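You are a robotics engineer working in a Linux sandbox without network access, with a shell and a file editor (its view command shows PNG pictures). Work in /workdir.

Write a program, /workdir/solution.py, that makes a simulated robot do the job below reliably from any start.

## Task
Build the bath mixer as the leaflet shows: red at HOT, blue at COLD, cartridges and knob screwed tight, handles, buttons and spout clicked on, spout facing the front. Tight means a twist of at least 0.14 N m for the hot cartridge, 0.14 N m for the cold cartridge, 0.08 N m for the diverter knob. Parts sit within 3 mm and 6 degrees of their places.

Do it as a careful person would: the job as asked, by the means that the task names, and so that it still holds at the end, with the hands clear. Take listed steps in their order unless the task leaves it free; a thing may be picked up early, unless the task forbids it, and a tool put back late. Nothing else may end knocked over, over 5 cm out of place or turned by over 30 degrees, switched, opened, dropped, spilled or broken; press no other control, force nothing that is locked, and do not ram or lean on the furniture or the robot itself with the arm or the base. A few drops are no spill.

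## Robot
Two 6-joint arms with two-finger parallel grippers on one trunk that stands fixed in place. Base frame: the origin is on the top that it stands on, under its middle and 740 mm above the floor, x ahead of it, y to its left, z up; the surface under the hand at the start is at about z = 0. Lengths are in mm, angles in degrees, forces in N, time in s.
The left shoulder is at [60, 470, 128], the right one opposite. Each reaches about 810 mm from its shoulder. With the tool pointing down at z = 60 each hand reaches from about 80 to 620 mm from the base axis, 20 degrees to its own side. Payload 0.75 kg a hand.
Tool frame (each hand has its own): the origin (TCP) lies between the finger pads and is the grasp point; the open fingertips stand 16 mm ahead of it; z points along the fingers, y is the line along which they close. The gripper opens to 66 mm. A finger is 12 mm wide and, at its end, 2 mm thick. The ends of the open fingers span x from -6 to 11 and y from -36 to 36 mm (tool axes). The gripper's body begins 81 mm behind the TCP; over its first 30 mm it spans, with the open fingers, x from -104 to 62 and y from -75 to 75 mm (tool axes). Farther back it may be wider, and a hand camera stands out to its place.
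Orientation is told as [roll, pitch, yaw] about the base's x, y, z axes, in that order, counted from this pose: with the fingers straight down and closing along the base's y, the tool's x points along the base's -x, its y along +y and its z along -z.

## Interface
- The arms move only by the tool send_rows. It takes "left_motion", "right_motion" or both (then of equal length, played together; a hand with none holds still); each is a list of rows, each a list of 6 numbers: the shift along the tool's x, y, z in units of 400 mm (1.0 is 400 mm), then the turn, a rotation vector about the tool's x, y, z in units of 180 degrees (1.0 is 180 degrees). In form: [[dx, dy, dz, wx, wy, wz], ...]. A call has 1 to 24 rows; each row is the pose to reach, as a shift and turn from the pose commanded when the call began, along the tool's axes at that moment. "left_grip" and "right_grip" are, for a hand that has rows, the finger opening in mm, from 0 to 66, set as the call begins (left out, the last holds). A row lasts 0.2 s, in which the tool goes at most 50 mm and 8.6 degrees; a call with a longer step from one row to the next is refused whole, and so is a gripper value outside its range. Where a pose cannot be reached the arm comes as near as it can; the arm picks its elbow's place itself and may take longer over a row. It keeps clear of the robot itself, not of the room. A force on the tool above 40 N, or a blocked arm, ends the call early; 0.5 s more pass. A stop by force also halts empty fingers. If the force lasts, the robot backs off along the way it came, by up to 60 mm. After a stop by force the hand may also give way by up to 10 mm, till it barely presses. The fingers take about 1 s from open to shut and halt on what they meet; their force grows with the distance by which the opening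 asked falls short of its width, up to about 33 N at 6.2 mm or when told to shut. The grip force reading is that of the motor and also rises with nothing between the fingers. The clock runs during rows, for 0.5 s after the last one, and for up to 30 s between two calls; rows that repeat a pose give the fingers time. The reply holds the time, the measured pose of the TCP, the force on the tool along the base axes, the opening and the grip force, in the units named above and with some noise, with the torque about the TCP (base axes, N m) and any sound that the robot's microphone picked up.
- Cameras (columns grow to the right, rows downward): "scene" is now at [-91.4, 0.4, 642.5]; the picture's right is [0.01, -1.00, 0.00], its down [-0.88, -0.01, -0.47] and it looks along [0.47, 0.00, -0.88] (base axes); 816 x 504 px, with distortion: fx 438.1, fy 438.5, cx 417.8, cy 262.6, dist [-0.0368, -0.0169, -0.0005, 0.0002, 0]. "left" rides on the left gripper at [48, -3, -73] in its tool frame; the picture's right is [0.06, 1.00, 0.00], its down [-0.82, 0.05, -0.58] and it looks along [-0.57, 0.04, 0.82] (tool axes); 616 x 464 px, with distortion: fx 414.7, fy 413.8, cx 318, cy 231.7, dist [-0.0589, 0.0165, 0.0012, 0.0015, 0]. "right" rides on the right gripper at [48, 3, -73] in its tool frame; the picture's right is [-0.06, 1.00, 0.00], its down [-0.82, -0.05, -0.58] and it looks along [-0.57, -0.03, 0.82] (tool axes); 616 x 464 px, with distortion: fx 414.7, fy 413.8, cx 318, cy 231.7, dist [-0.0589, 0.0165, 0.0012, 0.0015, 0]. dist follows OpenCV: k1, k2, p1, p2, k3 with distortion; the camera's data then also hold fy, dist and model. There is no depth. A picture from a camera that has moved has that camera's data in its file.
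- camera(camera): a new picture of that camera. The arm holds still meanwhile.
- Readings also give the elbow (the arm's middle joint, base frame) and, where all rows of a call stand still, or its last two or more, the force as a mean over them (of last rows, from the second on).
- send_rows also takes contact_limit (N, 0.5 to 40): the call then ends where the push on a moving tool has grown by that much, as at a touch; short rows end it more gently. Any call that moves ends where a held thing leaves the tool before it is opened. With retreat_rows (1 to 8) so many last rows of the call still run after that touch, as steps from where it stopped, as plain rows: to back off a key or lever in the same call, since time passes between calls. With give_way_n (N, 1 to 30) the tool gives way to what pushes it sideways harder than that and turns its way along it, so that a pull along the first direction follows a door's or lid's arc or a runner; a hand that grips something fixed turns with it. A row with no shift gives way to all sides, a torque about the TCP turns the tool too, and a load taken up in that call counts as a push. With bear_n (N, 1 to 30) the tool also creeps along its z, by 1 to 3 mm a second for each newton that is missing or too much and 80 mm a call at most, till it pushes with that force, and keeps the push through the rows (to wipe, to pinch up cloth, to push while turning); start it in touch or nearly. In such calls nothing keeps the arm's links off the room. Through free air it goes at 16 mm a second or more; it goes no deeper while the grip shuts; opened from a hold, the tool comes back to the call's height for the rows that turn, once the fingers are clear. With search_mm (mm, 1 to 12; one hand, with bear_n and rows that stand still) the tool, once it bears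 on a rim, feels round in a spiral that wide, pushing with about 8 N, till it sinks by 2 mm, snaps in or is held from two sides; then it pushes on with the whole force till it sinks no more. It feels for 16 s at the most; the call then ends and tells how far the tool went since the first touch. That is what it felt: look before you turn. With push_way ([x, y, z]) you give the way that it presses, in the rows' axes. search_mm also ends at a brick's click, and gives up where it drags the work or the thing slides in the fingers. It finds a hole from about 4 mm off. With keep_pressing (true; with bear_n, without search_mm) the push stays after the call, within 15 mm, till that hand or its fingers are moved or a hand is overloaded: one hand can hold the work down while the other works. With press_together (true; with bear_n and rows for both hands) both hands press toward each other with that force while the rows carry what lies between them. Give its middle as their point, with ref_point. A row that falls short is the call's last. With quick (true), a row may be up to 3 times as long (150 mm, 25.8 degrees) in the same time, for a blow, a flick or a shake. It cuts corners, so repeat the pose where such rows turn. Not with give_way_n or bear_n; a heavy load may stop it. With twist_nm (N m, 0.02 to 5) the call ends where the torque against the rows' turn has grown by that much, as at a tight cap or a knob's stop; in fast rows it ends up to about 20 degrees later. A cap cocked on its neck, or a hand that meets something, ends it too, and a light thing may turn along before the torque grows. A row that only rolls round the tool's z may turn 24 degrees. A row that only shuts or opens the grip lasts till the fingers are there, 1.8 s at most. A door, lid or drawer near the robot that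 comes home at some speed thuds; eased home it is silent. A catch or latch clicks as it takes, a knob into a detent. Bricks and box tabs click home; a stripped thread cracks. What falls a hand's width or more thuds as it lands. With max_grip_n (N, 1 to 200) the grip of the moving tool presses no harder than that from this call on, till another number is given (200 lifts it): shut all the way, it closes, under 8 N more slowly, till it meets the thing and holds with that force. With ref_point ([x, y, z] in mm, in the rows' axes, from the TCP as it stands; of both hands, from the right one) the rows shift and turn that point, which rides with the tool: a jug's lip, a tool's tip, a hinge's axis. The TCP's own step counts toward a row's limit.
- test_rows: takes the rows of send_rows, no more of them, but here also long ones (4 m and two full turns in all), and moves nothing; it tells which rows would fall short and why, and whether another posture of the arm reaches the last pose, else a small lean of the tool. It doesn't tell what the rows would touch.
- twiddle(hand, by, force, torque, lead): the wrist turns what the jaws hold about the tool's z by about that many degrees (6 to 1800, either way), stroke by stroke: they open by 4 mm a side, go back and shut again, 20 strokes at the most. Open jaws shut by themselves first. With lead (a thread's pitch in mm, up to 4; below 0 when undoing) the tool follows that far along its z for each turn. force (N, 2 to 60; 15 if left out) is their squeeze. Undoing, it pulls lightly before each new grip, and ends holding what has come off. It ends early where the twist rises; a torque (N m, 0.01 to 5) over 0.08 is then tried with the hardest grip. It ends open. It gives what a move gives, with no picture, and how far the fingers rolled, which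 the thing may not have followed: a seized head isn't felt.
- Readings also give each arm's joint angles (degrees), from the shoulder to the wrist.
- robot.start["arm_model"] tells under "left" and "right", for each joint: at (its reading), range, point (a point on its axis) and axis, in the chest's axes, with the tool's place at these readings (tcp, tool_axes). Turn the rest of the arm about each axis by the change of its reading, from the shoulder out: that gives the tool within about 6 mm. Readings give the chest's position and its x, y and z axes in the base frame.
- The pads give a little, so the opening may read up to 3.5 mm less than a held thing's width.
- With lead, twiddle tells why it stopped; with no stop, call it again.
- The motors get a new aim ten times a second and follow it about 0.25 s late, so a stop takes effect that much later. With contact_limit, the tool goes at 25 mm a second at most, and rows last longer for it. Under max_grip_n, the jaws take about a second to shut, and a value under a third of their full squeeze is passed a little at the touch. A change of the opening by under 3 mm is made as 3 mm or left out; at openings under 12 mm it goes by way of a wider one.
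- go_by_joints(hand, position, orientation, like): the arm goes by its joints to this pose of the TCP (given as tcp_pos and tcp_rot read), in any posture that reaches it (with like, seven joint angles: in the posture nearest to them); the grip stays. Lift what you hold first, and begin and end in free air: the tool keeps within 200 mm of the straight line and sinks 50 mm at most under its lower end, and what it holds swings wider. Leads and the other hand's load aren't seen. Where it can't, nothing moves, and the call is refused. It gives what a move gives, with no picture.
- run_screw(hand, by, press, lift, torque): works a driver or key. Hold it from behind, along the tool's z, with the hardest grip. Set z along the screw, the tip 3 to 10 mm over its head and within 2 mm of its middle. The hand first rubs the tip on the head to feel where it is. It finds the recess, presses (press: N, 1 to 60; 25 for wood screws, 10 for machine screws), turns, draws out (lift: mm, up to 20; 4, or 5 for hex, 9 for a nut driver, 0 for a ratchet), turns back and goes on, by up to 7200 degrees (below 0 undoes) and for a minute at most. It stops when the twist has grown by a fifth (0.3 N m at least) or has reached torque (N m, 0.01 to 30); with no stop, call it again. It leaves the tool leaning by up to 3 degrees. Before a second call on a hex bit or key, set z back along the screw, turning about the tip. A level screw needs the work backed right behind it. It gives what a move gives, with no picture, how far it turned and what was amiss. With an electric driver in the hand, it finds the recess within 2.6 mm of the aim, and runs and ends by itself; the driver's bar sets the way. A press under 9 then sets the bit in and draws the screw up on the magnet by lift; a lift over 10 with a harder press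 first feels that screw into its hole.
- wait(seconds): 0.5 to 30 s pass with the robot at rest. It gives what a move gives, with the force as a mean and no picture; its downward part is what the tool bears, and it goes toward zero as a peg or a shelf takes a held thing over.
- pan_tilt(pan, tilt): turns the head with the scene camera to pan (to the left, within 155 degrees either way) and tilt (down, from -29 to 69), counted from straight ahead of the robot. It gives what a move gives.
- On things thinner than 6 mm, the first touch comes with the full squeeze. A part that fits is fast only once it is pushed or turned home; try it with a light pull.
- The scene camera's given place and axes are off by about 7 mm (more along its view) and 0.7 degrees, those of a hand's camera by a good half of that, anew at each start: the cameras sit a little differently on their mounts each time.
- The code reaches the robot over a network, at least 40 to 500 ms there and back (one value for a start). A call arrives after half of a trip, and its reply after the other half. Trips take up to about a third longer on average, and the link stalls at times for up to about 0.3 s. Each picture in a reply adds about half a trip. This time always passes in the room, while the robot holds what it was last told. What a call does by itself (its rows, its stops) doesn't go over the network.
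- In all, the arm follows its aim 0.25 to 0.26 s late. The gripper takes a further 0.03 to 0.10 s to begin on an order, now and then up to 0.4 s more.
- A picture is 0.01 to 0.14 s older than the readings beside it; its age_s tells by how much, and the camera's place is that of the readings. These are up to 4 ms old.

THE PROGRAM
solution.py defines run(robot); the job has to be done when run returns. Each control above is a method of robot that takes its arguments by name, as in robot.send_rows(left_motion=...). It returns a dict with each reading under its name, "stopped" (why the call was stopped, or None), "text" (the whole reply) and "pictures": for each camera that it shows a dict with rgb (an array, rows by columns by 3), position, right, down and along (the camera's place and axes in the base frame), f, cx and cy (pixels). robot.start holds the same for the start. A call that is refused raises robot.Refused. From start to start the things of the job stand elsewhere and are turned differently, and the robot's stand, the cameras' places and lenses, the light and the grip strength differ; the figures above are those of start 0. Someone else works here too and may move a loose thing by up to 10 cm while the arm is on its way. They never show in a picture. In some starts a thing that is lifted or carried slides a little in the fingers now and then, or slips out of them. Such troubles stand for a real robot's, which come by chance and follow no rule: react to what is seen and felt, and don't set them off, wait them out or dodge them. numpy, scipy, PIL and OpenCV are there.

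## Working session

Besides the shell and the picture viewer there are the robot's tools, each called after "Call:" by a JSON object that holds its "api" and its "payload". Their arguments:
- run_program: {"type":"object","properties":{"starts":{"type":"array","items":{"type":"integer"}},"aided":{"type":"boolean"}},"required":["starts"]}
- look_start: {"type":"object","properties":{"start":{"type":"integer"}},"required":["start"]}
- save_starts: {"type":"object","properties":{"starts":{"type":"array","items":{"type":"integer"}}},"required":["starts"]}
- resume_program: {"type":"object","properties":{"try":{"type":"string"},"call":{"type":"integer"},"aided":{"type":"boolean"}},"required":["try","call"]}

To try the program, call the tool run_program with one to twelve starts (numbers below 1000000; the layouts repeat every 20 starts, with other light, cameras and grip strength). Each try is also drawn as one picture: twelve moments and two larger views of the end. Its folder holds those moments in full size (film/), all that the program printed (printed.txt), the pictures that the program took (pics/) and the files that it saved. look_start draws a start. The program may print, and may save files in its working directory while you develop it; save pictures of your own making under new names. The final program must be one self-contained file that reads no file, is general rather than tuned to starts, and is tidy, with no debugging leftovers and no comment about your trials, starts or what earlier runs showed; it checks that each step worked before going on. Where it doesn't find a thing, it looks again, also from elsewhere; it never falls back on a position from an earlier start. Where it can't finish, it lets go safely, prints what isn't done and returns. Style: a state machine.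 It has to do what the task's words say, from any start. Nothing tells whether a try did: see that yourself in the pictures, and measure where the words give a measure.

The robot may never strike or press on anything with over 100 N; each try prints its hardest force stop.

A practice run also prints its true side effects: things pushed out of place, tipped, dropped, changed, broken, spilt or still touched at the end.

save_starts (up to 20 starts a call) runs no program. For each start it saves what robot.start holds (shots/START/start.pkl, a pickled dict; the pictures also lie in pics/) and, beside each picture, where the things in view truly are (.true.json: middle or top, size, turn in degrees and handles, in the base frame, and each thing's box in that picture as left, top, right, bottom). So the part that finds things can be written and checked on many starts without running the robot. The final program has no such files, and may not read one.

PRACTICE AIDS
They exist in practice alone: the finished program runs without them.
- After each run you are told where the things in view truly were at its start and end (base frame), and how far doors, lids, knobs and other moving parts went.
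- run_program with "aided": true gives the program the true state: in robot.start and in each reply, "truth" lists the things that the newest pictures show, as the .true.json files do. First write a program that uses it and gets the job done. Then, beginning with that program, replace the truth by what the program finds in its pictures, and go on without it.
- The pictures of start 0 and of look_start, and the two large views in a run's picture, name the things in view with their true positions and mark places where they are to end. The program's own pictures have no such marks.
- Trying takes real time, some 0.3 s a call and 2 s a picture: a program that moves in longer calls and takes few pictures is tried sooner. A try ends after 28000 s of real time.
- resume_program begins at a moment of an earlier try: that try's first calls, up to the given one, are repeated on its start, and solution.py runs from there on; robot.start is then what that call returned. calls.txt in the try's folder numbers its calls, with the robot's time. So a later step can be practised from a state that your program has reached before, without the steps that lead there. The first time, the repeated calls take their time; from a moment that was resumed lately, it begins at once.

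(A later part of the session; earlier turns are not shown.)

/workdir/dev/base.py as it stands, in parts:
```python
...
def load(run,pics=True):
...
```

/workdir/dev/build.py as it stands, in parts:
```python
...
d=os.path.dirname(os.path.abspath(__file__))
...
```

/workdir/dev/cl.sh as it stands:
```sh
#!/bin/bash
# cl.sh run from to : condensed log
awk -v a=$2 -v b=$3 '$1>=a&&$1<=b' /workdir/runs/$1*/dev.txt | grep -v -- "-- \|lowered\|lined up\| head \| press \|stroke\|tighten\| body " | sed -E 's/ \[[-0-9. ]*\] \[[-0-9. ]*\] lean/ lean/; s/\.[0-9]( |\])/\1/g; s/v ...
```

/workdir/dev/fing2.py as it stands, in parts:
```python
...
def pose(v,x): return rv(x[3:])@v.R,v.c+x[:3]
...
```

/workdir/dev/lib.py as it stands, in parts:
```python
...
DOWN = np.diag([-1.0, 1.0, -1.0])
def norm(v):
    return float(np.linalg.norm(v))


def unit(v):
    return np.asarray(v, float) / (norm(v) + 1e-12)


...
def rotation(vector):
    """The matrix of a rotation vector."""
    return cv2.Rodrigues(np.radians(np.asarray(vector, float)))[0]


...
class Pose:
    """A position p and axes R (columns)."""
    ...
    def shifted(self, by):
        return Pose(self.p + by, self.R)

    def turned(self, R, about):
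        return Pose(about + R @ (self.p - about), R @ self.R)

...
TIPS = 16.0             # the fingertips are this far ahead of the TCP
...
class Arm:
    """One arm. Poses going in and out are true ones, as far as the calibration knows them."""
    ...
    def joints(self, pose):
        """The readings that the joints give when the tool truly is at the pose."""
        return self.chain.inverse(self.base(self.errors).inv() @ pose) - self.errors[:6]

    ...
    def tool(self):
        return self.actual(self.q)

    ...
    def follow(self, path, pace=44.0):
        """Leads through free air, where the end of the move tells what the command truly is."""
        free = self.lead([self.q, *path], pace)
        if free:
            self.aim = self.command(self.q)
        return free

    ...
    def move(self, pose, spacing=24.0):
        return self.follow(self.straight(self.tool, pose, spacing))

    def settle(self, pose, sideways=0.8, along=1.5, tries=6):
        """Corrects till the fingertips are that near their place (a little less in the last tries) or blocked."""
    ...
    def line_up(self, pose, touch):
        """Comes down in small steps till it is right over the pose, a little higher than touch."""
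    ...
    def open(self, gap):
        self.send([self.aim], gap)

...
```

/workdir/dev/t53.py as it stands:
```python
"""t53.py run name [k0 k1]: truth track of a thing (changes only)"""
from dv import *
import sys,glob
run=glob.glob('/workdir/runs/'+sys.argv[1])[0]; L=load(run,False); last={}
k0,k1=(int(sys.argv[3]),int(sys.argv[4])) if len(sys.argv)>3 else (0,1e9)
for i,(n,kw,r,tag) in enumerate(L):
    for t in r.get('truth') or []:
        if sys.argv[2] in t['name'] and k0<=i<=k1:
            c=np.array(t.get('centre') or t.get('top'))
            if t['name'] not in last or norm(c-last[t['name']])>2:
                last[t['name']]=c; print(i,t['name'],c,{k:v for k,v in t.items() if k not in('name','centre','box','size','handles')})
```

```bash
cd /workdir/dev; export OMP_NUM_THREADS=1; python3 t53.py 045_start6 "hot cross" | tail -2; k=$(grep "CHOOSE hot handle" ../runs/045_start6/dev.txt | head -1 | cut -d' ' -f1); ./cl.sh 045_start6 $((k+15)) $((k+125)) 400 | sed -E 's/ (blo|but|col|spo|kno)[0-9]+\([^)]*\)//g' | awk '{k=$0; sub(/^[0-9]+/,"",k); if(k!=l)print; l=k}' | cut -c1-130 | head -60; for n in knob "cold cross" "hot index"; do python3 t53.py 045_start3 "$n" | tail -2; done
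```

```text
791 hot cross handle [222. 174.  43.] {'yaw': 158.0, 'tilt': 94, 'foot_top_z': [4.0, 82.0]}
792 hot cross handle [238. 383.  14.] {'yaw': 37.0, 'tilt': 180, 'foot_top_z': [0.0, 27.0]}
787 grip 23 27.6
789 held [-0 -0 -0] [-0 2 -0] 0.73 0.09 0.66 0.20 23.6
790 DROP [224 182 175]
793 PRINT hot handle: slipped out of the hand
797 table [307 -107 -0] han42(228,120) MISSING handle
801 plan left hot handle 7 [228 119 -0] [295 -17 110] lean 0.00 tilt 0.17 0.00
805 seen [-0 0 2] -0.19 0.59 0.59 -0.13
805 lies 0.32 1.25 1:1.23 44:0.53 57:0.48 180:0.78
809 table [307 -107 -0] han42(228,120) MISSING handle
827 table [307 -107 -0] han42(228,120) han52(-4,-367,T44) MISSING
832 plan right None 13 [-4 -366 11] [-4 -321 11] lean 73 tilt 43 43.8
840 seen [2 -7 -3] -7 0.10 0.07 0.00
840 lies 43 0.17 0:0.16 44:0.18 59:0.22 179:0.10
840 table [307 -107 -0] han42(228,120) MISSING handle
840 PRINT hot handle: is not as it was seen
846 table [307 -107 -0] han42(228,120) MISSING handle
864 table [307 -107 -0] han42(228,120) han63(-2,-364,T44) MISSING
866 plan right None 14 [-1 -363 12] [20 -324 12] lean 73 tilt 43 43.9
874 seen [0 -12 2] -10 0.09 0.05 0.00
874 lies 43 0.13 0:0.12 44:0.14 61:0.22 180:0.13
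874 table [307 -107 -0] han42(228,120) MISSING handle
874 PRINT hot handle: is not as it was seen
880 table [307 -107 -0] han42(228,120) MISSING handle
1458 diverter knob [456. 174.  20.] {'yaw': -120.0, 'tilt': 179, 'foot_top_z': [5.0, 35.0]}
1459 diverter knob [457. 173.  16.] {'yaw': -120.0, 'tilt': 179, 'foot_top_z': [2.0, 31.0]}
0 cold cross handle [104. 180.  14.] {'yaw': -84.0, 'tilt': 0, 'foot_top_z': [0.0, 27.0]}
0 hot index button [395. 312.  20.] {'yaw': -91.0, 'tilt': 0, 'foot_top_z': [11.0, 28.0]}
```

```bash
cd /workdir/dev; export OMP_NUM_THREADS=1; cat t51.py; python3 t51.py 045_start6 812,816,820,822,824,826 1 0,0,816,504 2; ls ../runs/045_start3/; k=$(grep "CHOOSE diverter knob" ../runs/045_start3/dev.txt | head -1 | cut -d' ' -f1); ./cl.sh 045_start3 $((k+15)) $((k+500)) 400 | grep -v "table\|plan\|lies\|seen \[" | cut -c1-130 | awk '{k=$0; sub(/^[0-9]+/,"",k); if(k!=l)print; l=k}' | head -50
```

```text
"""raw hand pictures, brightened"""
from hv import *
run,L,n0=open_run(sys.argv[1]); ks=[int(k) for k in sys.argv[2].split(',')]; z=float(sys.argv[3]); c=[int(v) for v in sys.argv[4].split(',')]; ims=[]
for k in ks:
    im=list(L[k-n0][2]['pictures'].values())[0]['rgb']; im=((im/255.)**.6*255).astype(np.uint8)[c[1]:c[3],c[0]:c[2]]
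    ims.append(cv2.resize(im,None,fx=z,fy=z,interpolation=cv2.INTER_CUBIC))
montage(ims,ks,int(sys.argv[5]) if len(sys.argv)>5 else 3,'/workdir/pics/a.png',1)
calls.txt
ck
dev.txt
film
film.png
log.pkl
log01.pkl
log02.pkl
log03.pkl
log04.pkl
log05.pkl
log06.pkl
log07.pkl
pics
printed.txt
solution.py
848 at grasp [-0 -0 0]
850 grip 25 29.1
852 held [-0 -0 0] [-0 -1 -0] 0.66 0.63 0.42 0.00 25.7
853 DROP [134 -190 76]
856 PRINT diverter knob: slipped out of the hand
880 at grasp [-0 -0 0]
882 grip 25 29.1
884 held [-0 -0 0] [0 -1 0] 0.67 0.61 0.51 0.00 25.7
888 held [0 0 -0] [-0 0 0] 0.58 0.60 0.39 0.00 25.7
901 held [0 0 -0] [-0 0 -0] 0.66 0.65 0.44 0.00 25.7
901 inserted [-1 1 6] 6 
902 reply t 1609 [4 6 4] 26 the right tool went since the first touch: [0.8, -2.9, -6] | stopped in row 3 (right hand): it sank an
904 held [-0 0 -0] [-0 -2 -0] 0.70 0.58 0.44 0.00 26.1
904 inserted [-0 -0 0] 0.06 
915 PRINT diverter knob: slipped out of the hand
927 check None None None None None False
927 PRINT diverter knob: is not on the body
974 PRINT diverter knob: is not as it was seen
1292 PRINT diverter knob: no hand can take the part
1323 at grasp [-0 0 0]
1325 grip 25 28.8
1327 held [0 -0 0] [-0 -0 -0] 0.74 0.68 0.60 0.00 25.7
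1331 held [-0 0 0] [-0 0 -0] 0.74 0.75 0.47 0.00 25.7Traceback (most recent call last):
  File "/workdir/dev/t51.py", line 5, in <module>
    im=list(L[k-n0][2]['pictures'].values())[0]['rgb']; im=((im/255.)**.6*255).astype(np.uint8)[c[1]:c[3],c[0]:c[2]]
       ~~~~~~~~~~~~~~~~~~~~~~~~~~~~~~~~~~~~~^^^
IndexError: list index out of range
```

View /workdir/pics/a.png

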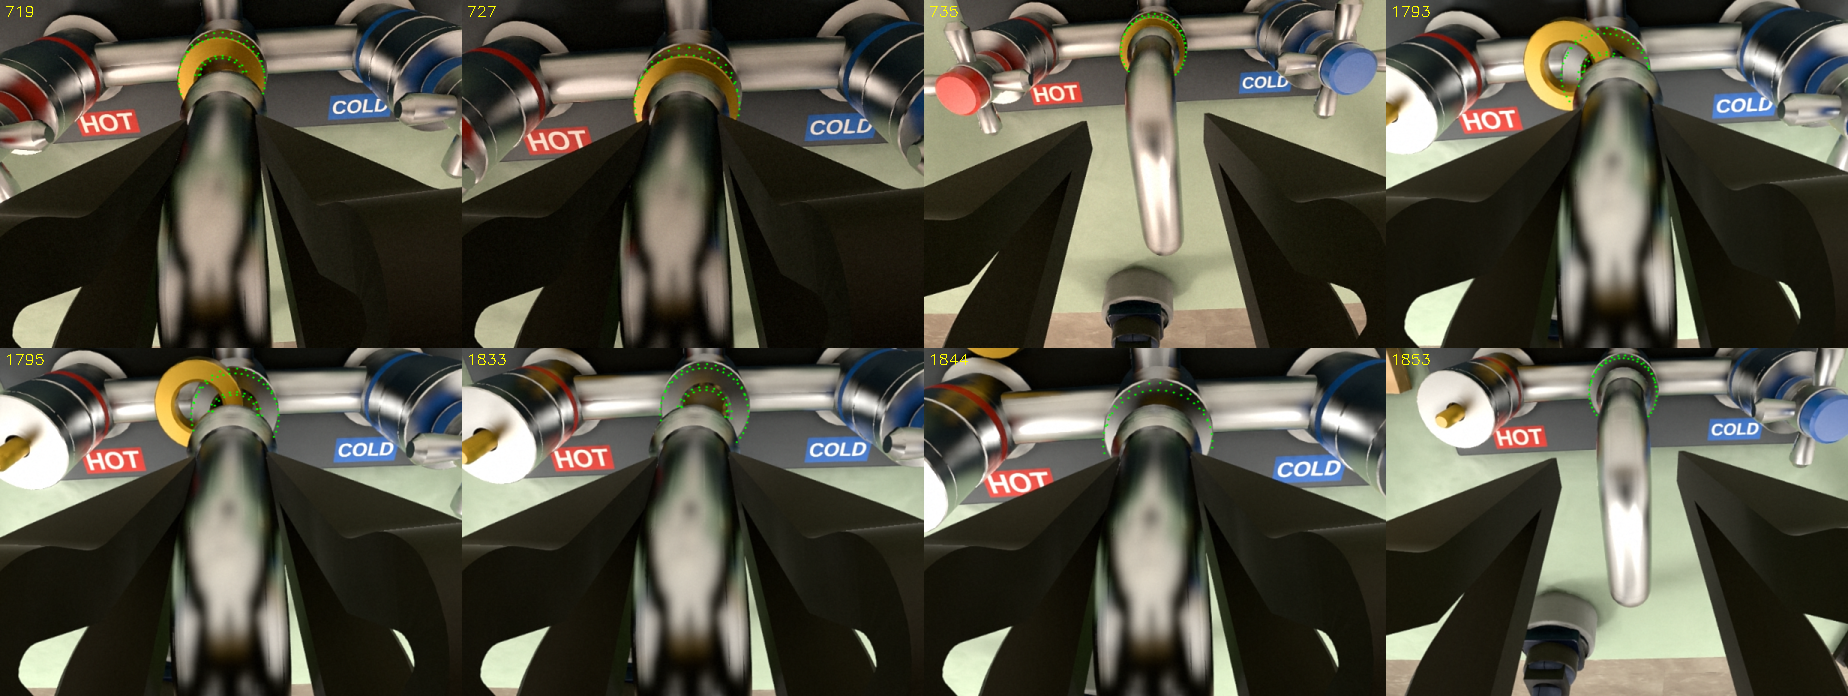

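```bash
cd /workdir/dev; export OMP_NUM_THREADS=1; awk '$1>=857&&$1<=927' ../runs/045_start3/dev.txt | grep -v "table\| head " | cut -c1-190; python3 t53.py 045_start3 knob 850 930 | cut -c1-100; python3 hv.py 045_start3 875,877,884,888,901,904 1.5 100,0,520,260 3
```

```text
864 -- CHOOSE diverter knob t 1536.9
866 plan right diverter knob 6.1 [134.5 -188.5 -0.1] [356.1 6.4 75.5] [72.0 1.0 130.0 -1.0 52.0 14.0] [57.0 49.0 36.0 -1.0 98.0 -109.0] lean 0.00 tilt 0.18 0.00
866 -- APPROACH diverter knob t 1536.9
871 seen [0.2 -1.9 -0.1] 1.60 0.75 0.75 0.00
871 lies 0.48 1.49 1:1.49 64:0.69 89:0.73 179:0.61
873 plan right diverter knob 6.1 [134.7 -190.4 -0.2] [356.1 6.4 75.5] [72.0 0.0 130.0 -1.0 52.0 12.0] [57.0 49.0 36.0 -1.0 98.0 -109.0] lean 0.00 tilt 0.00 0.00
873 -- GRASP diverter knob t 1568.5
875 seen [0.3 -0.2 -0.3] 0.10 0.71 0.71 0.00
880 at grasp [-0.5 -0.4 0.1]
882 grip 25.7 29.1
884 held [-0.9 -0.1 0.5] [0.3 -1.3 0.2] 0.67 0.61 0.51 0.00 25.7
884 -- CARRY diverter knob t 1581.3
887 -- INSERT diverter knob t 1589.2
888 held [0.1 0.0 -0.1] [-0.1 0.3 0.3] 0.58 0.60 0.39 0.00 25.7
888 body [0.1 1.1 0.9] 0.11 0.85 136
895 lined up [-1.7 0.1 4.0]
896 lowered [-2.2 1.0 11.4] 0.00 -3.4
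897 lowered [-1.9 1.7 8.1] 4.5 4.4
898 lowered [-1.7 1.6 5.9] 4.5 5.8
899 lowered [-1.8 1.5 6.0] 4.5 10.0
900 lowered [-1.8 1.4 6.0] 9.0 11.2
901 held [0.2 0.0 -0.1] [-0.0 0.4 -0.1] 0.66 0.65 0.44 0.00 25.7
901 body [-0.0 -0.4 0.5] -0.05 0.84 114
901 inserted [-1.8 1.8 6.4] 6.4 
902 reply t 1609.4 [4.4 6.7 4.3] 26.1 the right tool went since the first touch: [0.8, -2.9, -6.7] | stopped in row 3 (right hand): it sank and bears again, or is held from two sides; the co
904 held [-0.7 0.2 -0.3] [-0.4 -2.2 -0.4] 0.70 0.58 0.44 0.00 26.1
904 body [-0.2 -0.8 0.5] -0.20 0.80 114
904 inserted [-0.0 -0.4 0.1] 0.06 
904 -- SCREW diverter knob t 1610.6
908 stroke 2130.0 -0.02 [-0.6 0.8 11.1] 26.4 None
915 PRINT diverter knob: the part slipped out of the hand
915 -- RELEASE diverter knob t 1633.0
918 -- CHECK diverter knob t 1636.5
923 body [0.4 0.8 0.9] 0.08 0.80 182
927 body [0.1 -0.4 1.5] 0.18 0.75 250
927 check None None None None None False
927 PRINT diverter knob: the part is not on the body
927 -- SEARCH diverter knob t 1654.3
850 diverter knob [  85. -318.   15.] {'yaw': 81.0, 'tilt': 0, 'foot_top_z': [0.0, 29.0]}
851 diverter knob [  85. -318.   29.] {'yaw': 81.0, 'tilt': 0, 'foot_top_z': [14.0, 43.0]}
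853 diverter knob [ 140. -196.   92.] {'yaw': 104.0, 'tilt': 0, 'foot_top_z': [77.0, 106.0]}
854 diverter knob [ 141. -195.   15.] {'yaw': 104.0, 'tilt': 0, 'foot_top_z': [0.0, 29.0]}
883 diverter knob [ 139. -195.   28.] {'yaw': 104.0, 'tilt': 0, 'foot_top_z': [14.0, 43.0]}
885 diverter knob [ 139. -194.   83.] {'yaw': 104.0, 'tilt': 0, 'foot_top_z': [69.0, 98.0]}
886 diverter knob [363.  -1. 108.] {'yaw': -150.0, 'tilt': 2, 'foot_top_z': [92.0, 123.0]}
889 diverter knob [364.  -1. 105.] {'yaw': -150.0, 'tilt': 2, 'foot_top_z': [90.0, 120.0]}
890 diverter knob [363.  -1. 102.] {'yaw': -150.0, 'tilt': 1, 'foot_top_z': [87.0, 117.0]}
891 diverter knob [363.   1. 105.] {'yaw': -150.0, 'tilt': 2, 'foot_top_z': [90.0, 120.0]}
893 diverter knob [362.  -1. 101.] {'yaw': -150.0, 'tilt': 2, 'foot_top_z': [86.0, 116.0]}
894 diverter knob [367.  -1. 103.] {'yaw': -150.0, 'tilt': 2, 'foot_top_z': [88.0, 118.0]}
895 diverter knob [362.   0. 103.] {'yaw': -150.0, 'tilt': 2, 'foot_top_z': [88.0, 118.0]}
897 diverter knob [362.   2.  99.] {'yaw': -150.0, 'tilt': 2, 'foot_top_z': [84.0, 115.0]}
902 diverter knob [363.  -1.  91.] {'yaw': -149.0, 'tilt': 0, 'foot_top_z': [76.0, 106.0]}
906 diverter knob [363.   0.  96.] {'yaw': -149.0, 'tilt': 1, 'foot_top_z': [82.0, 111.0]}
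908 diverter knob [363.   2. 102.] {'yaw': -38.0, 'tilt': 5, 'foot_top_z': [86.0, 118.0]}
909 diverter knob [398.  70.  32.] {'yaw': -140.0, 'tilt': 80, 'foot_top_z': [14.0, 50.0]}
910 diverter knob [412.  50.  15.] {'yaw': -80.0, 'tilt': 180, 'foot_top_z': [0.0, 29.0]}
```

View /workdir/pics/a.png

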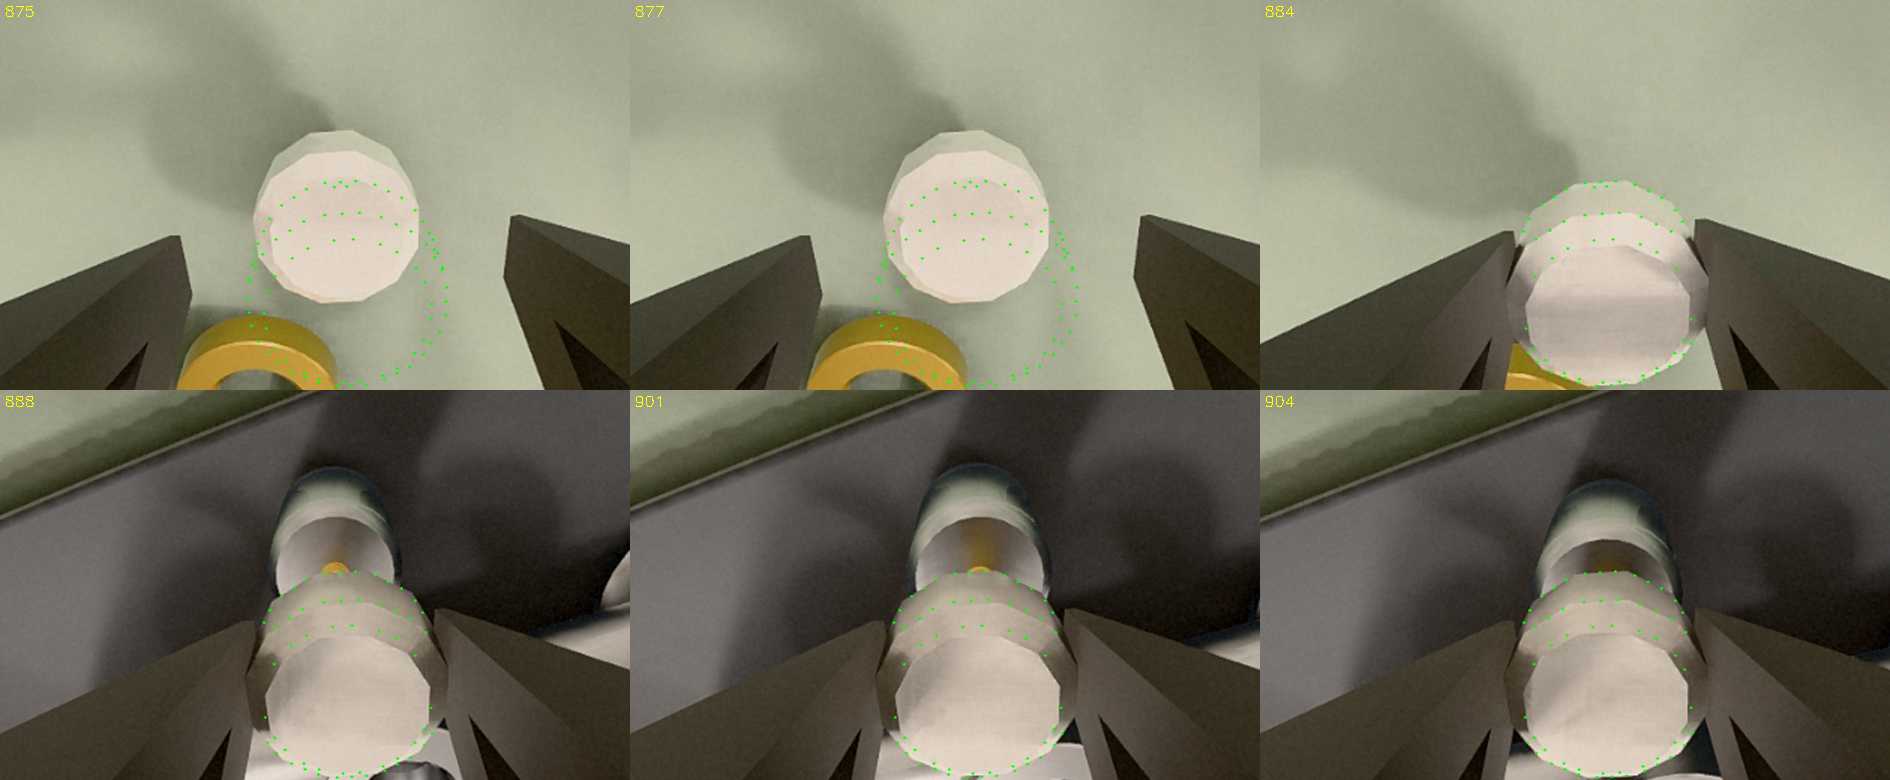

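```bash
cd /workdir/dev; export OMP_NUM_THREADS=1; cat rw.py; python3 rw.py 045_start3 899 910; python3 - <<'EOF'
from hv import *
L=load('/workdir/runs/045_start3',False)
for k in (902,903): print(L[k][2]['stopped'])
EOF
for r in ../runs/03[25-9]_* ../runs/04[2-5]_*; do [ -f $r/dev.txt ] && awk -v r=$(basename $r) '/-- INSERT/{s=0} /reply t.*first touch/{s=$1} / stroke /&&s{print r,s,$0; s=0} / press 8 /&&s{print r,s,$0; s=0}' $r/dev.txt; done | cut -c1-100
```

```text
"""rw.py run k0 k1: one line per call"""
from hv import *
run,L,n0=open_run(sys.argv[1])
for k in range(int(sys.argv[2]),int(sys.argv[3])+1):
    n,kw,r,tag=L[k-n0]
    if n!='send_rows': print(k,n,kw); continue
    s='left' if 'left_motion' in kw else 'right'
    o={a:b for a,b in kw.items() if 'motion' not in a}
    print(k,len(kw[s+'_motion']),np.array(r[s+'_tcp_pos']),np.array(r[s+'_tcp_rot']),'F',np.array(r[s+'_wrist_force']),'M',r[s+'_moment'][2],'g',r[s+'_finger_gap'],r[s+'_gripper_force'],*['%s=%s'%(a[-6:],b) for a,b in o.items()],(r['stopped'] or '')[:60],*[l for l in r['text'].split('\n') if l.startswith('heard')])
899 2 [366.   -4.5 114. ] [  2.3   1.2 166. ] F [11.2 18.6 10. ] M -0.03 g 25.7 28.6 
900 4 [366.   -4.6 114. ] [  2.3   1.2 166.1] F [ 8.4 12.  11.2] M -0.02 g 25.7 28.9 
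901 camera {'camera': 'right'}
902 3 [366.9  -7.6 107.1] [  0.9   1.8 166.3] F [4.4 6.7 4.3] M -0.02 g 26.1 29.2 bear_n=10 rch_mm=4 sh_way=[-0.02201788037451655, 0.004392425790457383, 0.9997479279995977] stopped in row 3 (right hand): it sank and bears again, or i
903 3 [366.9  -7.6 107.1] [  0.9   1.8 166.3] F [4.5 7.2 4.1] M -0.01 g 26.1 29.3 
904 camera {'camera': 'right'}
905 7 [366.8  -7.6 107. ] [  0.8   1.9 166.4] F [14.1 21.8 -1.8] M 0.0 g 26.1 29.6 
906 1 [366.6  -7.3 112.4] [  0.3   2.1 166.4] F [12.  19.3  0.4] M 0.01 g 26.4 15.5 grip_n=15 t_grip=0.0 
907 3 [366.6  -7.3 112.4] [  0.3   2.1 166.4] F [12.  18.1  1.1] M 0.01 g 26.4 15.0 
908 12 [367.4  -6.6 117.7] [  2.3  -0.6 -82.3] F [11.8 17.2  2.6] M -0.02 g 26.4 15.5 ist_nm=0.12 
909 1 [366.9  -6.3 117.8] [  2.2  -0.5 -82.5] F [1.  0.3 0.2] M -0.01 g 40.3 0.1 t_grip=40.0 
910 14 [367.1  -7.2 115.8] [   1.7    1.5 -142.9] F [-3.8 -6.1 -6.2] M 0.01 g 40.3 0.0 
stopped in row 3 (right hand): it sank and bears again, or is held from two sides; the commanded pose is now the measured one
None
032_start48 543 548 press 8 [-0.5 -0.1 0.9] [2.7 4.2 8.2] 23.0 
032_start52 427 433 stroke 244.7 -0.01 [1.5 -1.2 7.2] 26.2 None
032_start53 509 515 stroke 240.5 0.02 [-0.4 1.2 -1.2] 26.2 None
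032_start55 430 436 stroke 246.2 0.00 [-0.8 -0.5 3.6] 26.2 None
035_start62 475 481 stroke 2130.0 0.02 [-0.3 0.8 0.5] 26.2 None
035_start63 542 547 press 8 [-1.2 0.9 0.3] [3.0 -4.1 5.7] 23.0 
035_start65 532 537 press 8 [-0.4 0.6 2.1] [0.7 2.4 6.8] 23.0 
035_start69 421 427 stroke 2130.0 0.03 [-0.2 1.5 -0.4] 26.2 None
037_start6 1184 1190 stroke 2130.0 -0.05 [-0.4 0.5 0.3] 26.4 None
037_start6 1355 1358 press 8 [0.1 -0.7 0.6] [7.3 -13.5 3.2] 23.2 
044_start77 409 415 stroke 2130.0 0.01 [0.7 -0.6 1.9] 26.1 None
044_start79 666 672 stroke 2130.0 0.00 [-0.7 0.1 -0.6] 26.3 None
044_start81 652 655 press 8 [-0.3 0.3 1.7] [-4.5 -3.5 2.2] 22.6 
044_start82 690 695 press 8 [-0.6 -1.1 -0.1] [0.7 0.9 6.0] 23.0 
044_start83 543 546 press 8 [-1.4 -1.7 -0.6] [2.9 3.8 7.0] 23.2 
044_start85 428 434 stroke 2130.0 0.01 [-0.1 -0.2 2.0] 26.3 None
045_start3 902 908 stroke 2130.0 -0.02 [-0.6 0.8 11.1] 26.4 None
```

```bash
cd /workdir/dev; cat > t59.py <<'EOF'
import glob,re,sys,numpy as np
rows=[]
for run in sorted(r for p in sys.argv[1].split(',') for r in glob.glob('/workdir/runs/'+p+'*')):
    try: lines=open(run+'/dev.txt').read().splitlines()
    except: continue
    cur=None
    for l in lines:
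        if ' plan ' in l: q=re.findall(r'\[([^\]]*)\]',l); elb=float(q[3].split()[2]) if len(q)>3 else 0
        if '-- SCREW' in l: cur=[run[-11:],l.split()[4],elb,[]]; rows.append(cur)
        if ' stroke ' in l and cur: cur[3].append(float(re.findall(r'\[([^\]]*)\]',l)[0].split()[2]))
for kind in('knob','cartridge'):
    g=[r for r in rows if r[1]==kind and r[3]]; print(kind,len(g),np.percentile([r[3][0] for r in g],[0,10,50,90,100]))
    for r in sorted(g,key=lambda r:r[2]):
        if r[2]<50 or max(r[3])>2.5: print(*r)
EOF
python3 t59.py 035,037,042,044,045
```

```text
knob 30 [-1.9  -0.81  0.4   2.3  11.1 ]
044_start78 knob 33.0 [5.6, -4.4, 0.1, 9.2, 7.0, -0.9, 0.6, 1.1]
/045_start8 knob 34.0 [0.5, -3.6, 4.5, 1.2, -0.7, -0.0, 5.4, 3.3]
035_start68 knob 35.0 [0.4, -0.1, -0.0, 7.7, 7.4, 4.4, -3.5, -1.6]
035_start70 knob 35.0 [1.4, -0.3, 2.1, 2.9, 7.0, 2.2, -4.5, -3.7]
035_start63 knob 36.0 [0.5, -0.1, -2.5, 1.9, -0.8, -1.3, -1.3, -0.7]
044_start83 knob 36.0 [0.4, -1.7, -1.0, -0.5, 1.8, 1.8, -1.3, -0.4]
/045_start3 knob 36.0 [11.1]
035_start74 knob 42.0 [0.9, 0.4, 0.8, 0.5, -3.9, 1.2, -0.9, -2.3]
045_start14 knob 42.0 [0.4, -0.9, -4.8, 1.3, -0.8, -3.4, -2.0, -4.3]
044_start84 knob 44.0 [5.0, -0.1, 1.5, -0.2, 1.1, 0.7, 2.0, 1.4]
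035_start61 knob 46.0 [1.3, -1.6, 0.3, -1.3, -2.1, -3.9, -3.5, -2.9]
044_start81 knob 46.0 [0.7, 4.2, 0.7, 3.4, -3.6, -1.0, 6.6, -2.5]
035_start62 knob 47.0 [0.5, 0.7, -0.1, 1.2, -0.4, -0.2, -1.7, -1.6]
044_start75 knob 47.0 [0.0, 0.7, 1.6, -2.7, -0.8, -0.4, 0.8, -1.1]
044_start82 knob 47.0 [0.5, 2.9, 5.7, 2.4, -1.9, -3.8, -0.7, -2.5]
035_start69 knob 49.0 [-0.4, -0.7, -1.4, 2.0, -1.1, 1.1, -0.4, -0.1]
044_start77 knob 49.0 [1.9, -0.8, 1.5, 2.2, -1.4, 1.9, -0.9, 0.3]
044_start79 knob 49.0 [-0.6, -0.9, -0.0, 2.6, 1.5, 5.8, 0.0, 3.1]
035_start65 knob 63.0 [-0.8, 2.2, -0.0, 0.1, -2.5, 2.7, -1.9, -0.9]
044_start85 knob 63.0 [2.0, 1.5, 2.0, 1.5, 2.1, -1.1, 2.9, 1.2]
035_start67 knob 64.0 [-0.5, 2.5, -4.8, 1.0, 2.7, -0.9, -0.4, 0.7]
035_start60 knob 75.0 [-0.1, 2.9, -1.6, 1.3, 1.1, 2.0, -0.7, 0.4]
035_start66 knob 76.0 [0.9, -0.0, -0.3, -0.2, 2.8, -2.4, 1.5, 1.4]
/037_start6 knob 76.0 [0.3, 0.5, 1.2, 1.4, 1.1, 2.6, 0.9, -0.4]
045_start11 knob 76.0 [0.3, -0.3, 0.8, 2.6, -0.2, -0.3, -0.2, 0.7]
cartridge 62 [-3.7  -2.09 -0.9   0.79  4.2 ]
044_start76 cartridge 33.0 [0.4, -1.4]
035_start65 cartridge 35.0 [1.0, 2.1, 5.2, -5.7]
044_start85 cartridge 35.0 [3.0, 0.9, 2.3, 1.2]
044_start87 cartridge 35.0 [-0.9, 8.4, 3.2, -0.9]
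035_start67 cartridge 36.0 [4.2, 2.6, 0.5, 1.7]
044_start80 cartridge 49.0 [0.1, -1.8, 0.1, 0.0]
/045_start0 cartridge 49.0 [-0.0, 3.3, -3.1, -0.7]
035_start66 cartridge 50.0 [-1.4, -0.2, 0.7, 3.8]
/045_start6 cartridge 50.0 [-2.1, -0.1, 0.7, 2.6]
035_start61 cartridge 58.0 [-0.9, 4.9, -0.6, 1.5, 1.6]
044_start81 cartridge 58.0 [-0.4, -0.7, 2.7, -2.7, 0.5]
035_start74 cartridge 59.0 [0.2, 1.0, 1.2, 2.9]
035_start62 cartridge 60.0 [-0.3, 4.3, 4.7, 0.4, 0.5]
044_start77 cartridge 60.0 [0.1, 3.0, 0.1, 3.5]
044_start78 cartridge 74.0 [-2.2, 2.6, -0.1, 1.7]
044_start78 cartridge 75.0 [-2.1, -2.6, 2.5, 2.6]
/045_start8 cartridge 75.0 [1.3, 2.8, 1.8, 0.4, -0.7]
/045_start8 cartridge 75.0 [-1.6, 1.8, 4.6, -1.3]
044_start83 cartridge 82.0 [-0.9, 1.8, 2.9, -0.2]
035_start63 cartridge 83.0 [-1.3, 3.5, 1.0, 2.4]
035_start61 cartridge 86.0 [-3.7, 4.9, 0.4, 2.0]
035_start62 cartridge 86.0 [-1.0, 1.7, 0.4, 2.6]
/042_start2 cartridge 86.0 [-2.3, 3.8, -0.1, 0.3]
044_start87 cartridge 96.0 [-1.0, 1.3, 1.0, 2.8]
044_start76 cartridge 97.0 [-0.2, 2.7, -0.6, 2.2]
044_start80 cartridge 104.0 [2.1, -0.7, 1.7, 3.5]
```

```bash
cd /workdir/dev; export OMP_NUM_THREADS=1; cat build.py; cat > e60.py <<'EOF'
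def eased(arm,pose,most):
    axis = unit(np.cross(Z, pose.p - arm.chain.shoulder))
    bends=[arm.joints(pose.turned(rotation(p * axis), pose(TIPS * Z)))[2] for p in (most,-most)]
    return pose.turned(rotation(np.interp(arm.q[2],bends,(most,-most)) * axis), pose(TIPS * Z))
def run(robot):
    arm=Arm(robot,'right'); rng=np.random.default_rng(0); move=arm.move
    for elbow in (35,48,80):
        r=400
        def at(r): return Pose(arm.chain.shoulder*[1,1,0]+rotation(-35*Z)@[r,0,107],rotation(-35*Z)@DOWN)
        while arm.joints(at(r))[2]>elbow: r+=1
        if elbow==35:
            arm.follow(list(np.linspace(arm.q,arm.joints(at(420).shifted(150*Z)),30)[1:]))
        for most in (0,0.8):
            arm.move=move; arm.move(at(r)); res=[]; lu=[]
            for n in range(8):
                goal=at(r).shifted(rng.uniform(-1,1,3)*[2,2,4]); o=[]
                arm.move=(lambda pose,s=24: move(eased(arm,pose,most),s)) if most else move
                for k in range(3):
                    arm.settle(goal,tries=1); d=arm.tool(TIPS*Z)-goal(TIPS*Z); o+=[norm(d[:2]),abs(d[2])]
                res.append(o)
            for n in range(4):
                goal=at(r).shifted(rng.uniform(-1,1,3)*[2,2,0]-10*Z); move(at(r).shifted(8*Z)); t=arm.reply['time_s']
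                arm.line_up(goal,7); d=arm.tool(TIPS*Z)-goal(TIPS*Z); lu.append('%.1f/%.1f/%.0fs'%(norm(d[:2]),d[2]-7,arm.reply['time_s']-t))
            print(elbow,most,'mean',np.mean(res,0).round(1),'max',np.max(res,0).round(1),*lu)
EOF
python3 build.py e60.py
```

```text
"""build.py            -> lib.py
build.py final      -> self-contained solution.py
build.py dev [checkpoint|-] [until] -> solution.py stub running lib with dev hooks
build.py eN.py      -> stub + experiment"""
import glob,sys,os,re
d=os.path.dirname(os.path.abspath(__file__))
src='\n\n'.join(open(f).read() for f in sorted(glob.glob(d+'/src/*.py')))
open(d+'/lib.py','w').write(src.replace('#D ','')+'\n\n'+open(d+'/devhooks.py').read())
head="import sys\nsys.path.insert(0,'/workdir/dev')\nfrom lib import *\n"
a=sys.argv[1:]+[None]*3
if a[0]=='final': open(d+'/../solution.py','w').write(re.sub(r'^ *#D .*\n','',src,flags=re.M))
elif a[0]=='dev':
    ck=None
    if a[1] and a[1]!='-': r,n=a[1].split(':'); ck=sorted(glob.glob(f'/workdir/runs/{r}*/ck/{n}*.ck'),key=os.path.getmtime)[0]; print(ck)
    open(d+'/../solution.py','w').write(head+f"def run(robot): dev_run(robot,{ck!r},{a[2]})\n")
elif a[0]: open(d+'/../solution.py','w').write(head+open(d+'/'+a[0]).read())
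```

Call:
{"api": "run_program", "payload": {"starts": [3,8]}}

```text
start 3: the program ran to its end; ended at 256 s after 243 calls; force stops 0; side effects: none; picture: runs/046_start3/film.png
truly, at the start (base frame, mm): valve seat middle [279.0, 541.0, 6.0], turned -140.0 degrees; valve shroud middle [563.0, 231.0, 14.0], turned -9.0 degrees; valve seat middle [139.0, -9.0, 6.0], turned 147.0 degrees; valve shroud middle [234.0, 350.0, 14.0], turned 127.0 degrees; spout collar middle [185.0, -162.0, 6.0], turned 178.0 degrees; hot cartridge middle [397.0, 417.0, 35.0], turned -91.0 degrees; hot cross handle middle [303.0, 245.0, 14.0], turned -79.0 degrees; hot index button middle [395.0, 312.0, 20.0], turned -91.0 degrees; cold cartridge middle [396.0, 362.0, 35.0], turned -91.0 degrees; cold cross handle middle [104.0, 180.0, 14.0], turned -84.0 degrees; cold index button middle [394.0, 267.0, 20.0], turned -91.0 degrees; bath spout middle [331.0, -281.0, 62.0], turned -79.0 degrees; diverter knob middle [85.0, -318.0, 15.0], turned 81.0 degrees; spout block middle [333.0, -280.0, 36.0], turned -79.0 degrees; cartridge block middle [395.0, 342.0, 9.0], turned -91.0 degrees; mixer leaflet middle [545.0, -91.0, 133.0], turned -84.0 degrees
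truly, at the end (base frame, mm): valve seat middle [279.0, 541.0, 6.0], turned -140.0 degrees; valve shroud middle [563.0, 231.0, 14.0], turned -9.0 degrees; valve seat middle [139.0, -9.0, 6.0], turned 147.0 degrees; valve shroud middle [234.0, 350.0, 14.0], turned 127.0 degrees; spout collar middle [185.0, -162.0, 6.0], turned 178.0 degrees; hot cartridge middle [397.0, 417.0, 35.0], turned -91.0 degrees; hot cross handle middle [303.0, 245.0, 14.0], turned -79.0 degrees; hot index button middle [395.0, 312.0, 20.0], turned -91.0 degrees; cold cartridge middle [396.0, 362.0, 35.0], turned -91.0 degrees; cold cross handle middle [104.0, 180.0, 14.0], turned -84.0 degrees; cold index button middle [394.0, 267.0, 20.0], turned -91.0 degrees; bath spout middle [331.0, -281.0, 62.0], turned -79.0 degrees; diverter knob middle [85.0, -318.0, 15.0], turned 81.0 degrees; cartridge block middle [395.0, 342.0, 9.0], turned -91.0 degrees
0 lined up [-0.3 0.4 6.3]
0 lined up [-1.1 0.3 2.9]
0 lined up [0.1 0.1 6.6]
0 lined up [-0.1 0.5 6.2]
35 0 mean [1.2 1.7 1.1 2.5 0.6 1.4] max [2.6 2.6 1.8 4.2 1.5 4. ] 0.6/6.3/0s 1.2/2.9/7s 0.1/6.6/2s 0.4/6.2/3s
0 lined up [0.1 0.4 4.9]
0 lined up [0.1 0.3 6.8]
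0 lined up [0.1 -0.5 6.2]
0 lined up [0.3 -0.5 5.7]
35 0.8 mean [1.2 2.  1.  1.5 0.8 0.9] max [2.  4.7 2.  3.  1.9 2.4] 0.4/4.9/4s 0.4/6.8/1s 0.4/6.2/4s 0.5/5.7/7s
0 lined up [0.2 -0.2 7.6]
0 lined up [0.3 0.2 6.4]
0 lined up [0.0 -0.6 6.0]
0 lined up [-1.1 0.3 1.4]
48 0 mean [1.1 2.2 0.9 1.4 0.8 1.3] max [2.3 3.8 1.7 2.9 1.3 4.7] 0.4/7.6/6s 0.4/6.4/1s 0.6/6.0/1s 1.2/1.4/8s
0 lined up [0.3 -0.3 7.6]
0 lined up [0.7 1.0 5.6]
0 lined up [0.2 -0.6 1.5]
0 lined up [-0.2 -0.1 2.8]
48 0.8 mean [1.2 1.9 1.4 2.7 1.2 1.7] max [2.1 4.4 2.5 7.8 3.4 5.1] 0.3/7.6/4s 1.2/5.6/7s 0.6/1.5/3s 0.3/2.8/3s
0 lined up [-0.5 0.1 2.7]
0 lined up [0.8 -0.3 2.5]
0 lined up [-0.7 0.4 3.7]
0 lined up [0.3 -0.3 2.7]
80 0 mean [1.2 0.7 0.8 0.8 0.7 0.8] max [2.1 1.2 1.7 2.3 1.2 1.7] 0.6/2.7/5s 0.8/2.5/7s 0.9/3.7/7s 0.5/2.7/4s
0 lined up [0.3 -0.1 3.8]
0 lined up [0.2 0.4 5.3]
0 lined up [0.1 0.7 4.7]
0 lined up [0.1 0.1 5.6]
80 0.8 mean [1.1 1.4 0.8 1.  0.6 0.7] max [2.3 2.8 1.3 2.4 0.8 2. ] 0.3/3.8/4s 0.5/5.3/4s 0.8/4.7/7s 0.2/5.6/2s

start 8: the program ran to its end; ended at 334 s after 274 calls; force stops 0; side effects: none; picture: runs/046_start8/film.png
truly, at the start (base frame, mm): valve seat middle [247.0, 3.0, 6.0], turned 74.0 degrees; valve shroud middle [479.0, 416.0, 14.0], turned -88.0 degrees; valve seat middle [281.0, 271.0, 6.0], turned 105.0 degrees; valve shroud middle [498.0, 215.0, 14.0], turned -103.0 degrees; spout collar middle [312.0, -412.0, 6.0], turned -32.0 degrees; hot cartridge middle [382.0, 371.0, 35.0], turned -104.0 degrees; hot cross handle middle [163.0, 341.0, 14.0], turned -104.0 degrees; hot index button middle [357.0, 269.0, 20.0], turned -104.0 degrees; cold cartridge middle [369.0, 317.0, 35.0], turned -104.0 degrees; cold cross handle middle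 [169.0, 249.0, 14.0], turned -94.0 degrees; cold index button middle [347.0, 225.0, 20.0], turned -104.0 degrees; bath spout middle [377.0, -257.0, 62.0], turned -72.0 degrees; diverter knob middle [193.0, -279.0, 15.0], turned 50.0 degrees; bath mixer body middle [370.0, 0.0, 42.0], turned -90.0 degrees; cartridge block middle [364.0, 298.0, 9.0], turned -104.0 degrees; spout block middle [379.0, -256.0, 36.0], turned -72.0 degrees
truly, at the end (base frame, mm): valve seat middle [247.0, 3.0, 6.0], turned 74.0 degrees; valve shroud middle [479.0, 416.0, 14.0], turned -88.0 degrees; valve seat middle [281.0, 271.0, 6.0], turned 105.0 degrees; valve shroud middle [498.0, 215.0, 14.0], turned -103.0 degrees; spout collar middle [312.0, -412.0, 6.0], turned -32.0 degrees; hot cartridge middle [382.0, 371.0, 35.0], turned -104.0 degrees; hot cross handle middle [163.0, 341.0, 14.0], turned -104.0 degrees; hot index button middle [357.0, 269.0, 20.0], turned -104.0 degrees; cold cartridge middle [369.0, 317.0, 35.0], turned -104.0 degrees; cold cross handle middle [169.0, 249.0, 14.0], turned -94.0 degrees; cold index button middle [347.0, 225.0, 20.0], turned -104.0 degrees; bath spout middle [377.0, -257.0, 62.0], turned -72.0 degrees; diverter knob middle [193.0, -279.0, 15.0], turned 50.0 degrees; cartridge block middle [364.0, 298.0, 9.0], turned -104.0 degrees; bath mixer body middle [370.0, 0.0, 42.0], turned -90.0 degrees
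0 lined up [-0.0 0.4 1.5]
0 lined up [-0.4 -0.2 5.5]
0 lined up [0.0 -0.3 3.3]
0 lined up [0.2 0.4 2.8]
35 0 mean [1.6 2.6 1.2 3.2 1.1 2.5] max [2.1 6.6 2.3 9.1 2.2 5.6] 0.5/1.5/7s 0.4/5.5/4s 0.3/3.3/6s 0.5/2.8/4s
0 lined up [0.0 -0.4 5.8]
0 lined up [0.2 -0.1 2.2]
0 lined up [-0.1 0.3 4.9]
0 lined up [0.2 0.1 5.8]
35 0.8 mean [0.8 3.3 1.  2.  0.8 2.8] max [ 1.8 12.   2.   5.6  1.6  5.8] 0.5/5.8/4s 0.1/2.2/8s 0.3/4.9/6s 0.2/5.8/3s
0 lined up [0.1 0.8 0.9]
0 lined up [-3.2 2.0 -2.4]
0 lined up [-0.5 0.1 7.4]
0 lined up [-0.6 1.1 2.8]
48 0 mean [1.7 2.  1.1 2.5 1.2 1.8] max [2.3 4.2 2.1 4.  2.1 5.7] 0.8/0.9/9s 4.0/-2.4/9s 0.6/7.4/3s 1.3/2.8/8s
0 lined up [0.2 -0.5 4.5]
0 lined up [0.3 -0.1 6.6]
0 lined up [0.1 0.3 1.7]
0 lined up [-0.2 1.7 3.2]
48 0.8 mean [1.3 2.1 1.5 2.7 1.  1.1] max [3.  3.9 2.9 4.8 1.9 2.8] 0.4/4.5/6s 0.3/6.6/3s 0.4/1.7/9s 1.8/3.2/8s
0 lined up [0.0 0.2 4.0]
0 lined up [-0.3 0.3 5.1]
0 lined up [0.9 -1.5 5.6]
0 lined up [1.1 -1.2 6.4]
80 0 mean [0.7 0.8 0.7 0.9 0.9 0.8] max [1.3 2.2 1.  2.  2.4 1.1] 0.2/4.0/8s 0.5/5.1/3s 1.8/5.6/9s 1.8/6.4/8s
0 lined up [-0.4 0.2 2.2]
0 lined up [0.2 0.3 3.7]
0 lined up [0.1 0.0 3.5]
0 lined up [-0.2 0.2 4.0]
80 0.8 mean [1.3 2.4 0.8 1.5 0.8 0.5] max [2.3 4.1 1.6 3.8 1.5 1.2] 0.5/2.2/6s 0.4/3.7/5s 0.1/3.5/4s 0.5/4.0/6s
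```

```bash
cd /workdir/dev; export OMP_NUM_THREADS=1; awk '$1>=793&&$1<=1130' ../runs/045_start6/dev.txt | grep -- " head \|-- SCOUT\|-- SEARCH" | awk '{printf "%s:%s ",$1,($2=="head"?"h":$3)}' | cut -c1-900; echo; python3 t51.py 045_start6 797,799,817,827 1.1 0,0,816,504 2
```

```text
793:SEARCH 797:h 799:h 801:h 805:SEARCH 809:h 811:h 813:h 815:h 817:h 819:h 821:h 821:SCOUT 840:SEARCH 846:h 848:h 850:h 852:h 854:h 856:h 858:h 858:SCOUT 874:SEARCH 880:h 882:h 884:h 886:h 888:h 890:h 892:h 892:SCOUT 910:SEARCH 916:h 918:h 920:h 922:h 924:h 926:h 928:h 928:SCOUT 944:SEARCH 950:h 952:h 954:h 956:h 958:h 960:h 962:h 962:SCOUT 978:SEARCH 984:h 986:h 988:h 990:h 992:h 994:h 996:h 996:SCOUT 1012:SEARCH 1018:h 1020:h 1022:h 1024:h 1026:h 1028:h 1030:h 1030:SCOUT 1046:SEARCH 1052:h 1054:h 1056:h 1058:h 1060:h 1062:h 1064:h 1064:SCOUT 1082:SEARCH 1086:h 1088:h 1090:h 1092:h 1094:h 1096:h 1098:h 1098:SCOUT 1114:SEARCH 1120:h 1122:h 1124:h 1126:h 1128:h 1130:h 
```

```bash
cd /workdir/dev; export OMP_NUM_THREADS=1; cat t38.py; python3 t51.py 045_start6 809,811,817,819,825,827 1 0,0,816,504 2;  python3 t53.py 045_start6 "hot cross" 780 1200
```

```text
"""false sightings in head views when a shape is wrongly thought missing"""
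from hv import *
import multiprocessing as mp
def head_view(L,job,k,n0):
    i=k-n0
    while 'left_tcp_pos' not in L[i][2]: i-=1
    for a in job.arms: a.note(L[i][2])
    view=View(L[k-n0][2]['pictures']['scene']); view.screens=[s for a in job.arms for s in a.solids()]
    fit=find_body(view,job.table.assembly_outline)
    if fit.support<.4: return None
    view.pose=view.pose.shifted(job.table.body.p-fit.pose.p); return view
def one(arg):
    r,k=arg; run,L,n0=open_run(r); job=ck_at(run,k+1); v=head_view(L,job,k,n0); T=job.table
    if v is None: return None
    T.spilt=True; T.refuted=[]; T.carried=[]; found=[]; keep=list(T.loose)
    for sh in (SEAT,CARTRIDGE,SHROUD,KNOB,HANDLE,BUTTON,COLLAR,SPOUT):
        T.missing=lambda s,sh=sh:(s is sh)*1; T.loose=list(keep); T.survey(v,[sh]); found+=T.loose[len(keep):]
    im=None
    for s in T.leaflet: im=draw(v,np.c_[s.skin(30),s.skin(30)],(255,0,255),im=im)
    for t in found: im=draw(v,outline_at(v,t.shape.outline,t.pose),(255,0,0),im=im)
    return r,k,v.rgb if im is None else im,' '.join('%s%d(%.0f,%.0f,T%.0f)'%(t.shape.name.split()[-1][:3],100*t.score,*t.pose.p[:2],t.pose.tilt) for t in found)
if __name__=='__main__':
    args=[]
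    for p in sys.argv[1].split(','):
      for run in sorted(glob.glob('/workdir/runs/'+p+'*')):
        ks=[int(l.split()[0]) for l in open(run+'/dev.txt') if ' head ' in l]
        args+=[(os.path.basename(run),k) for k in (ks[-1:] if len(sys.argv)<3 else [int(x) for x in sys.argv[2].split(',')])]
    res=[r for r in mp.Pool(2).map(one,args,1) if r]
    for r in res: print(r[0],r[1],r[3])
    res=[r for r in res if r[3]][:6]
    if res: montage([r[2] for r in res],[r[0][-2:]+':%d'%r[1] for r in res],2,'/workdir/pics/a.png',.95)
780 hot cross handle [190. 275.  14.] {'yaw': -93.0, 'tilt': 0, 'foot_top_z': [0.0, 27.0]}
788 hot cross handle [191. 275.  26.] {'yaw': -92.0, 'tilt': 2, 'foot_top_z': [11.0, 41.0]}
790 hot cross handle [237. 190. 188.] {'yaw': -91.0, 'tilt': 2, 'foot_top_z': [173.0, 203.0]}
791 hot cross handle [222. 174.  43.] {'yaw': 158.0, 'tilt': 94, 'foot_top_z': [4.0, 82.0]}
792 hot cross handle [238. 383.  14.] {'yaw': 37.0, 'tilt': 180, 'foot_top_z': [0.0, 27.0]}
```

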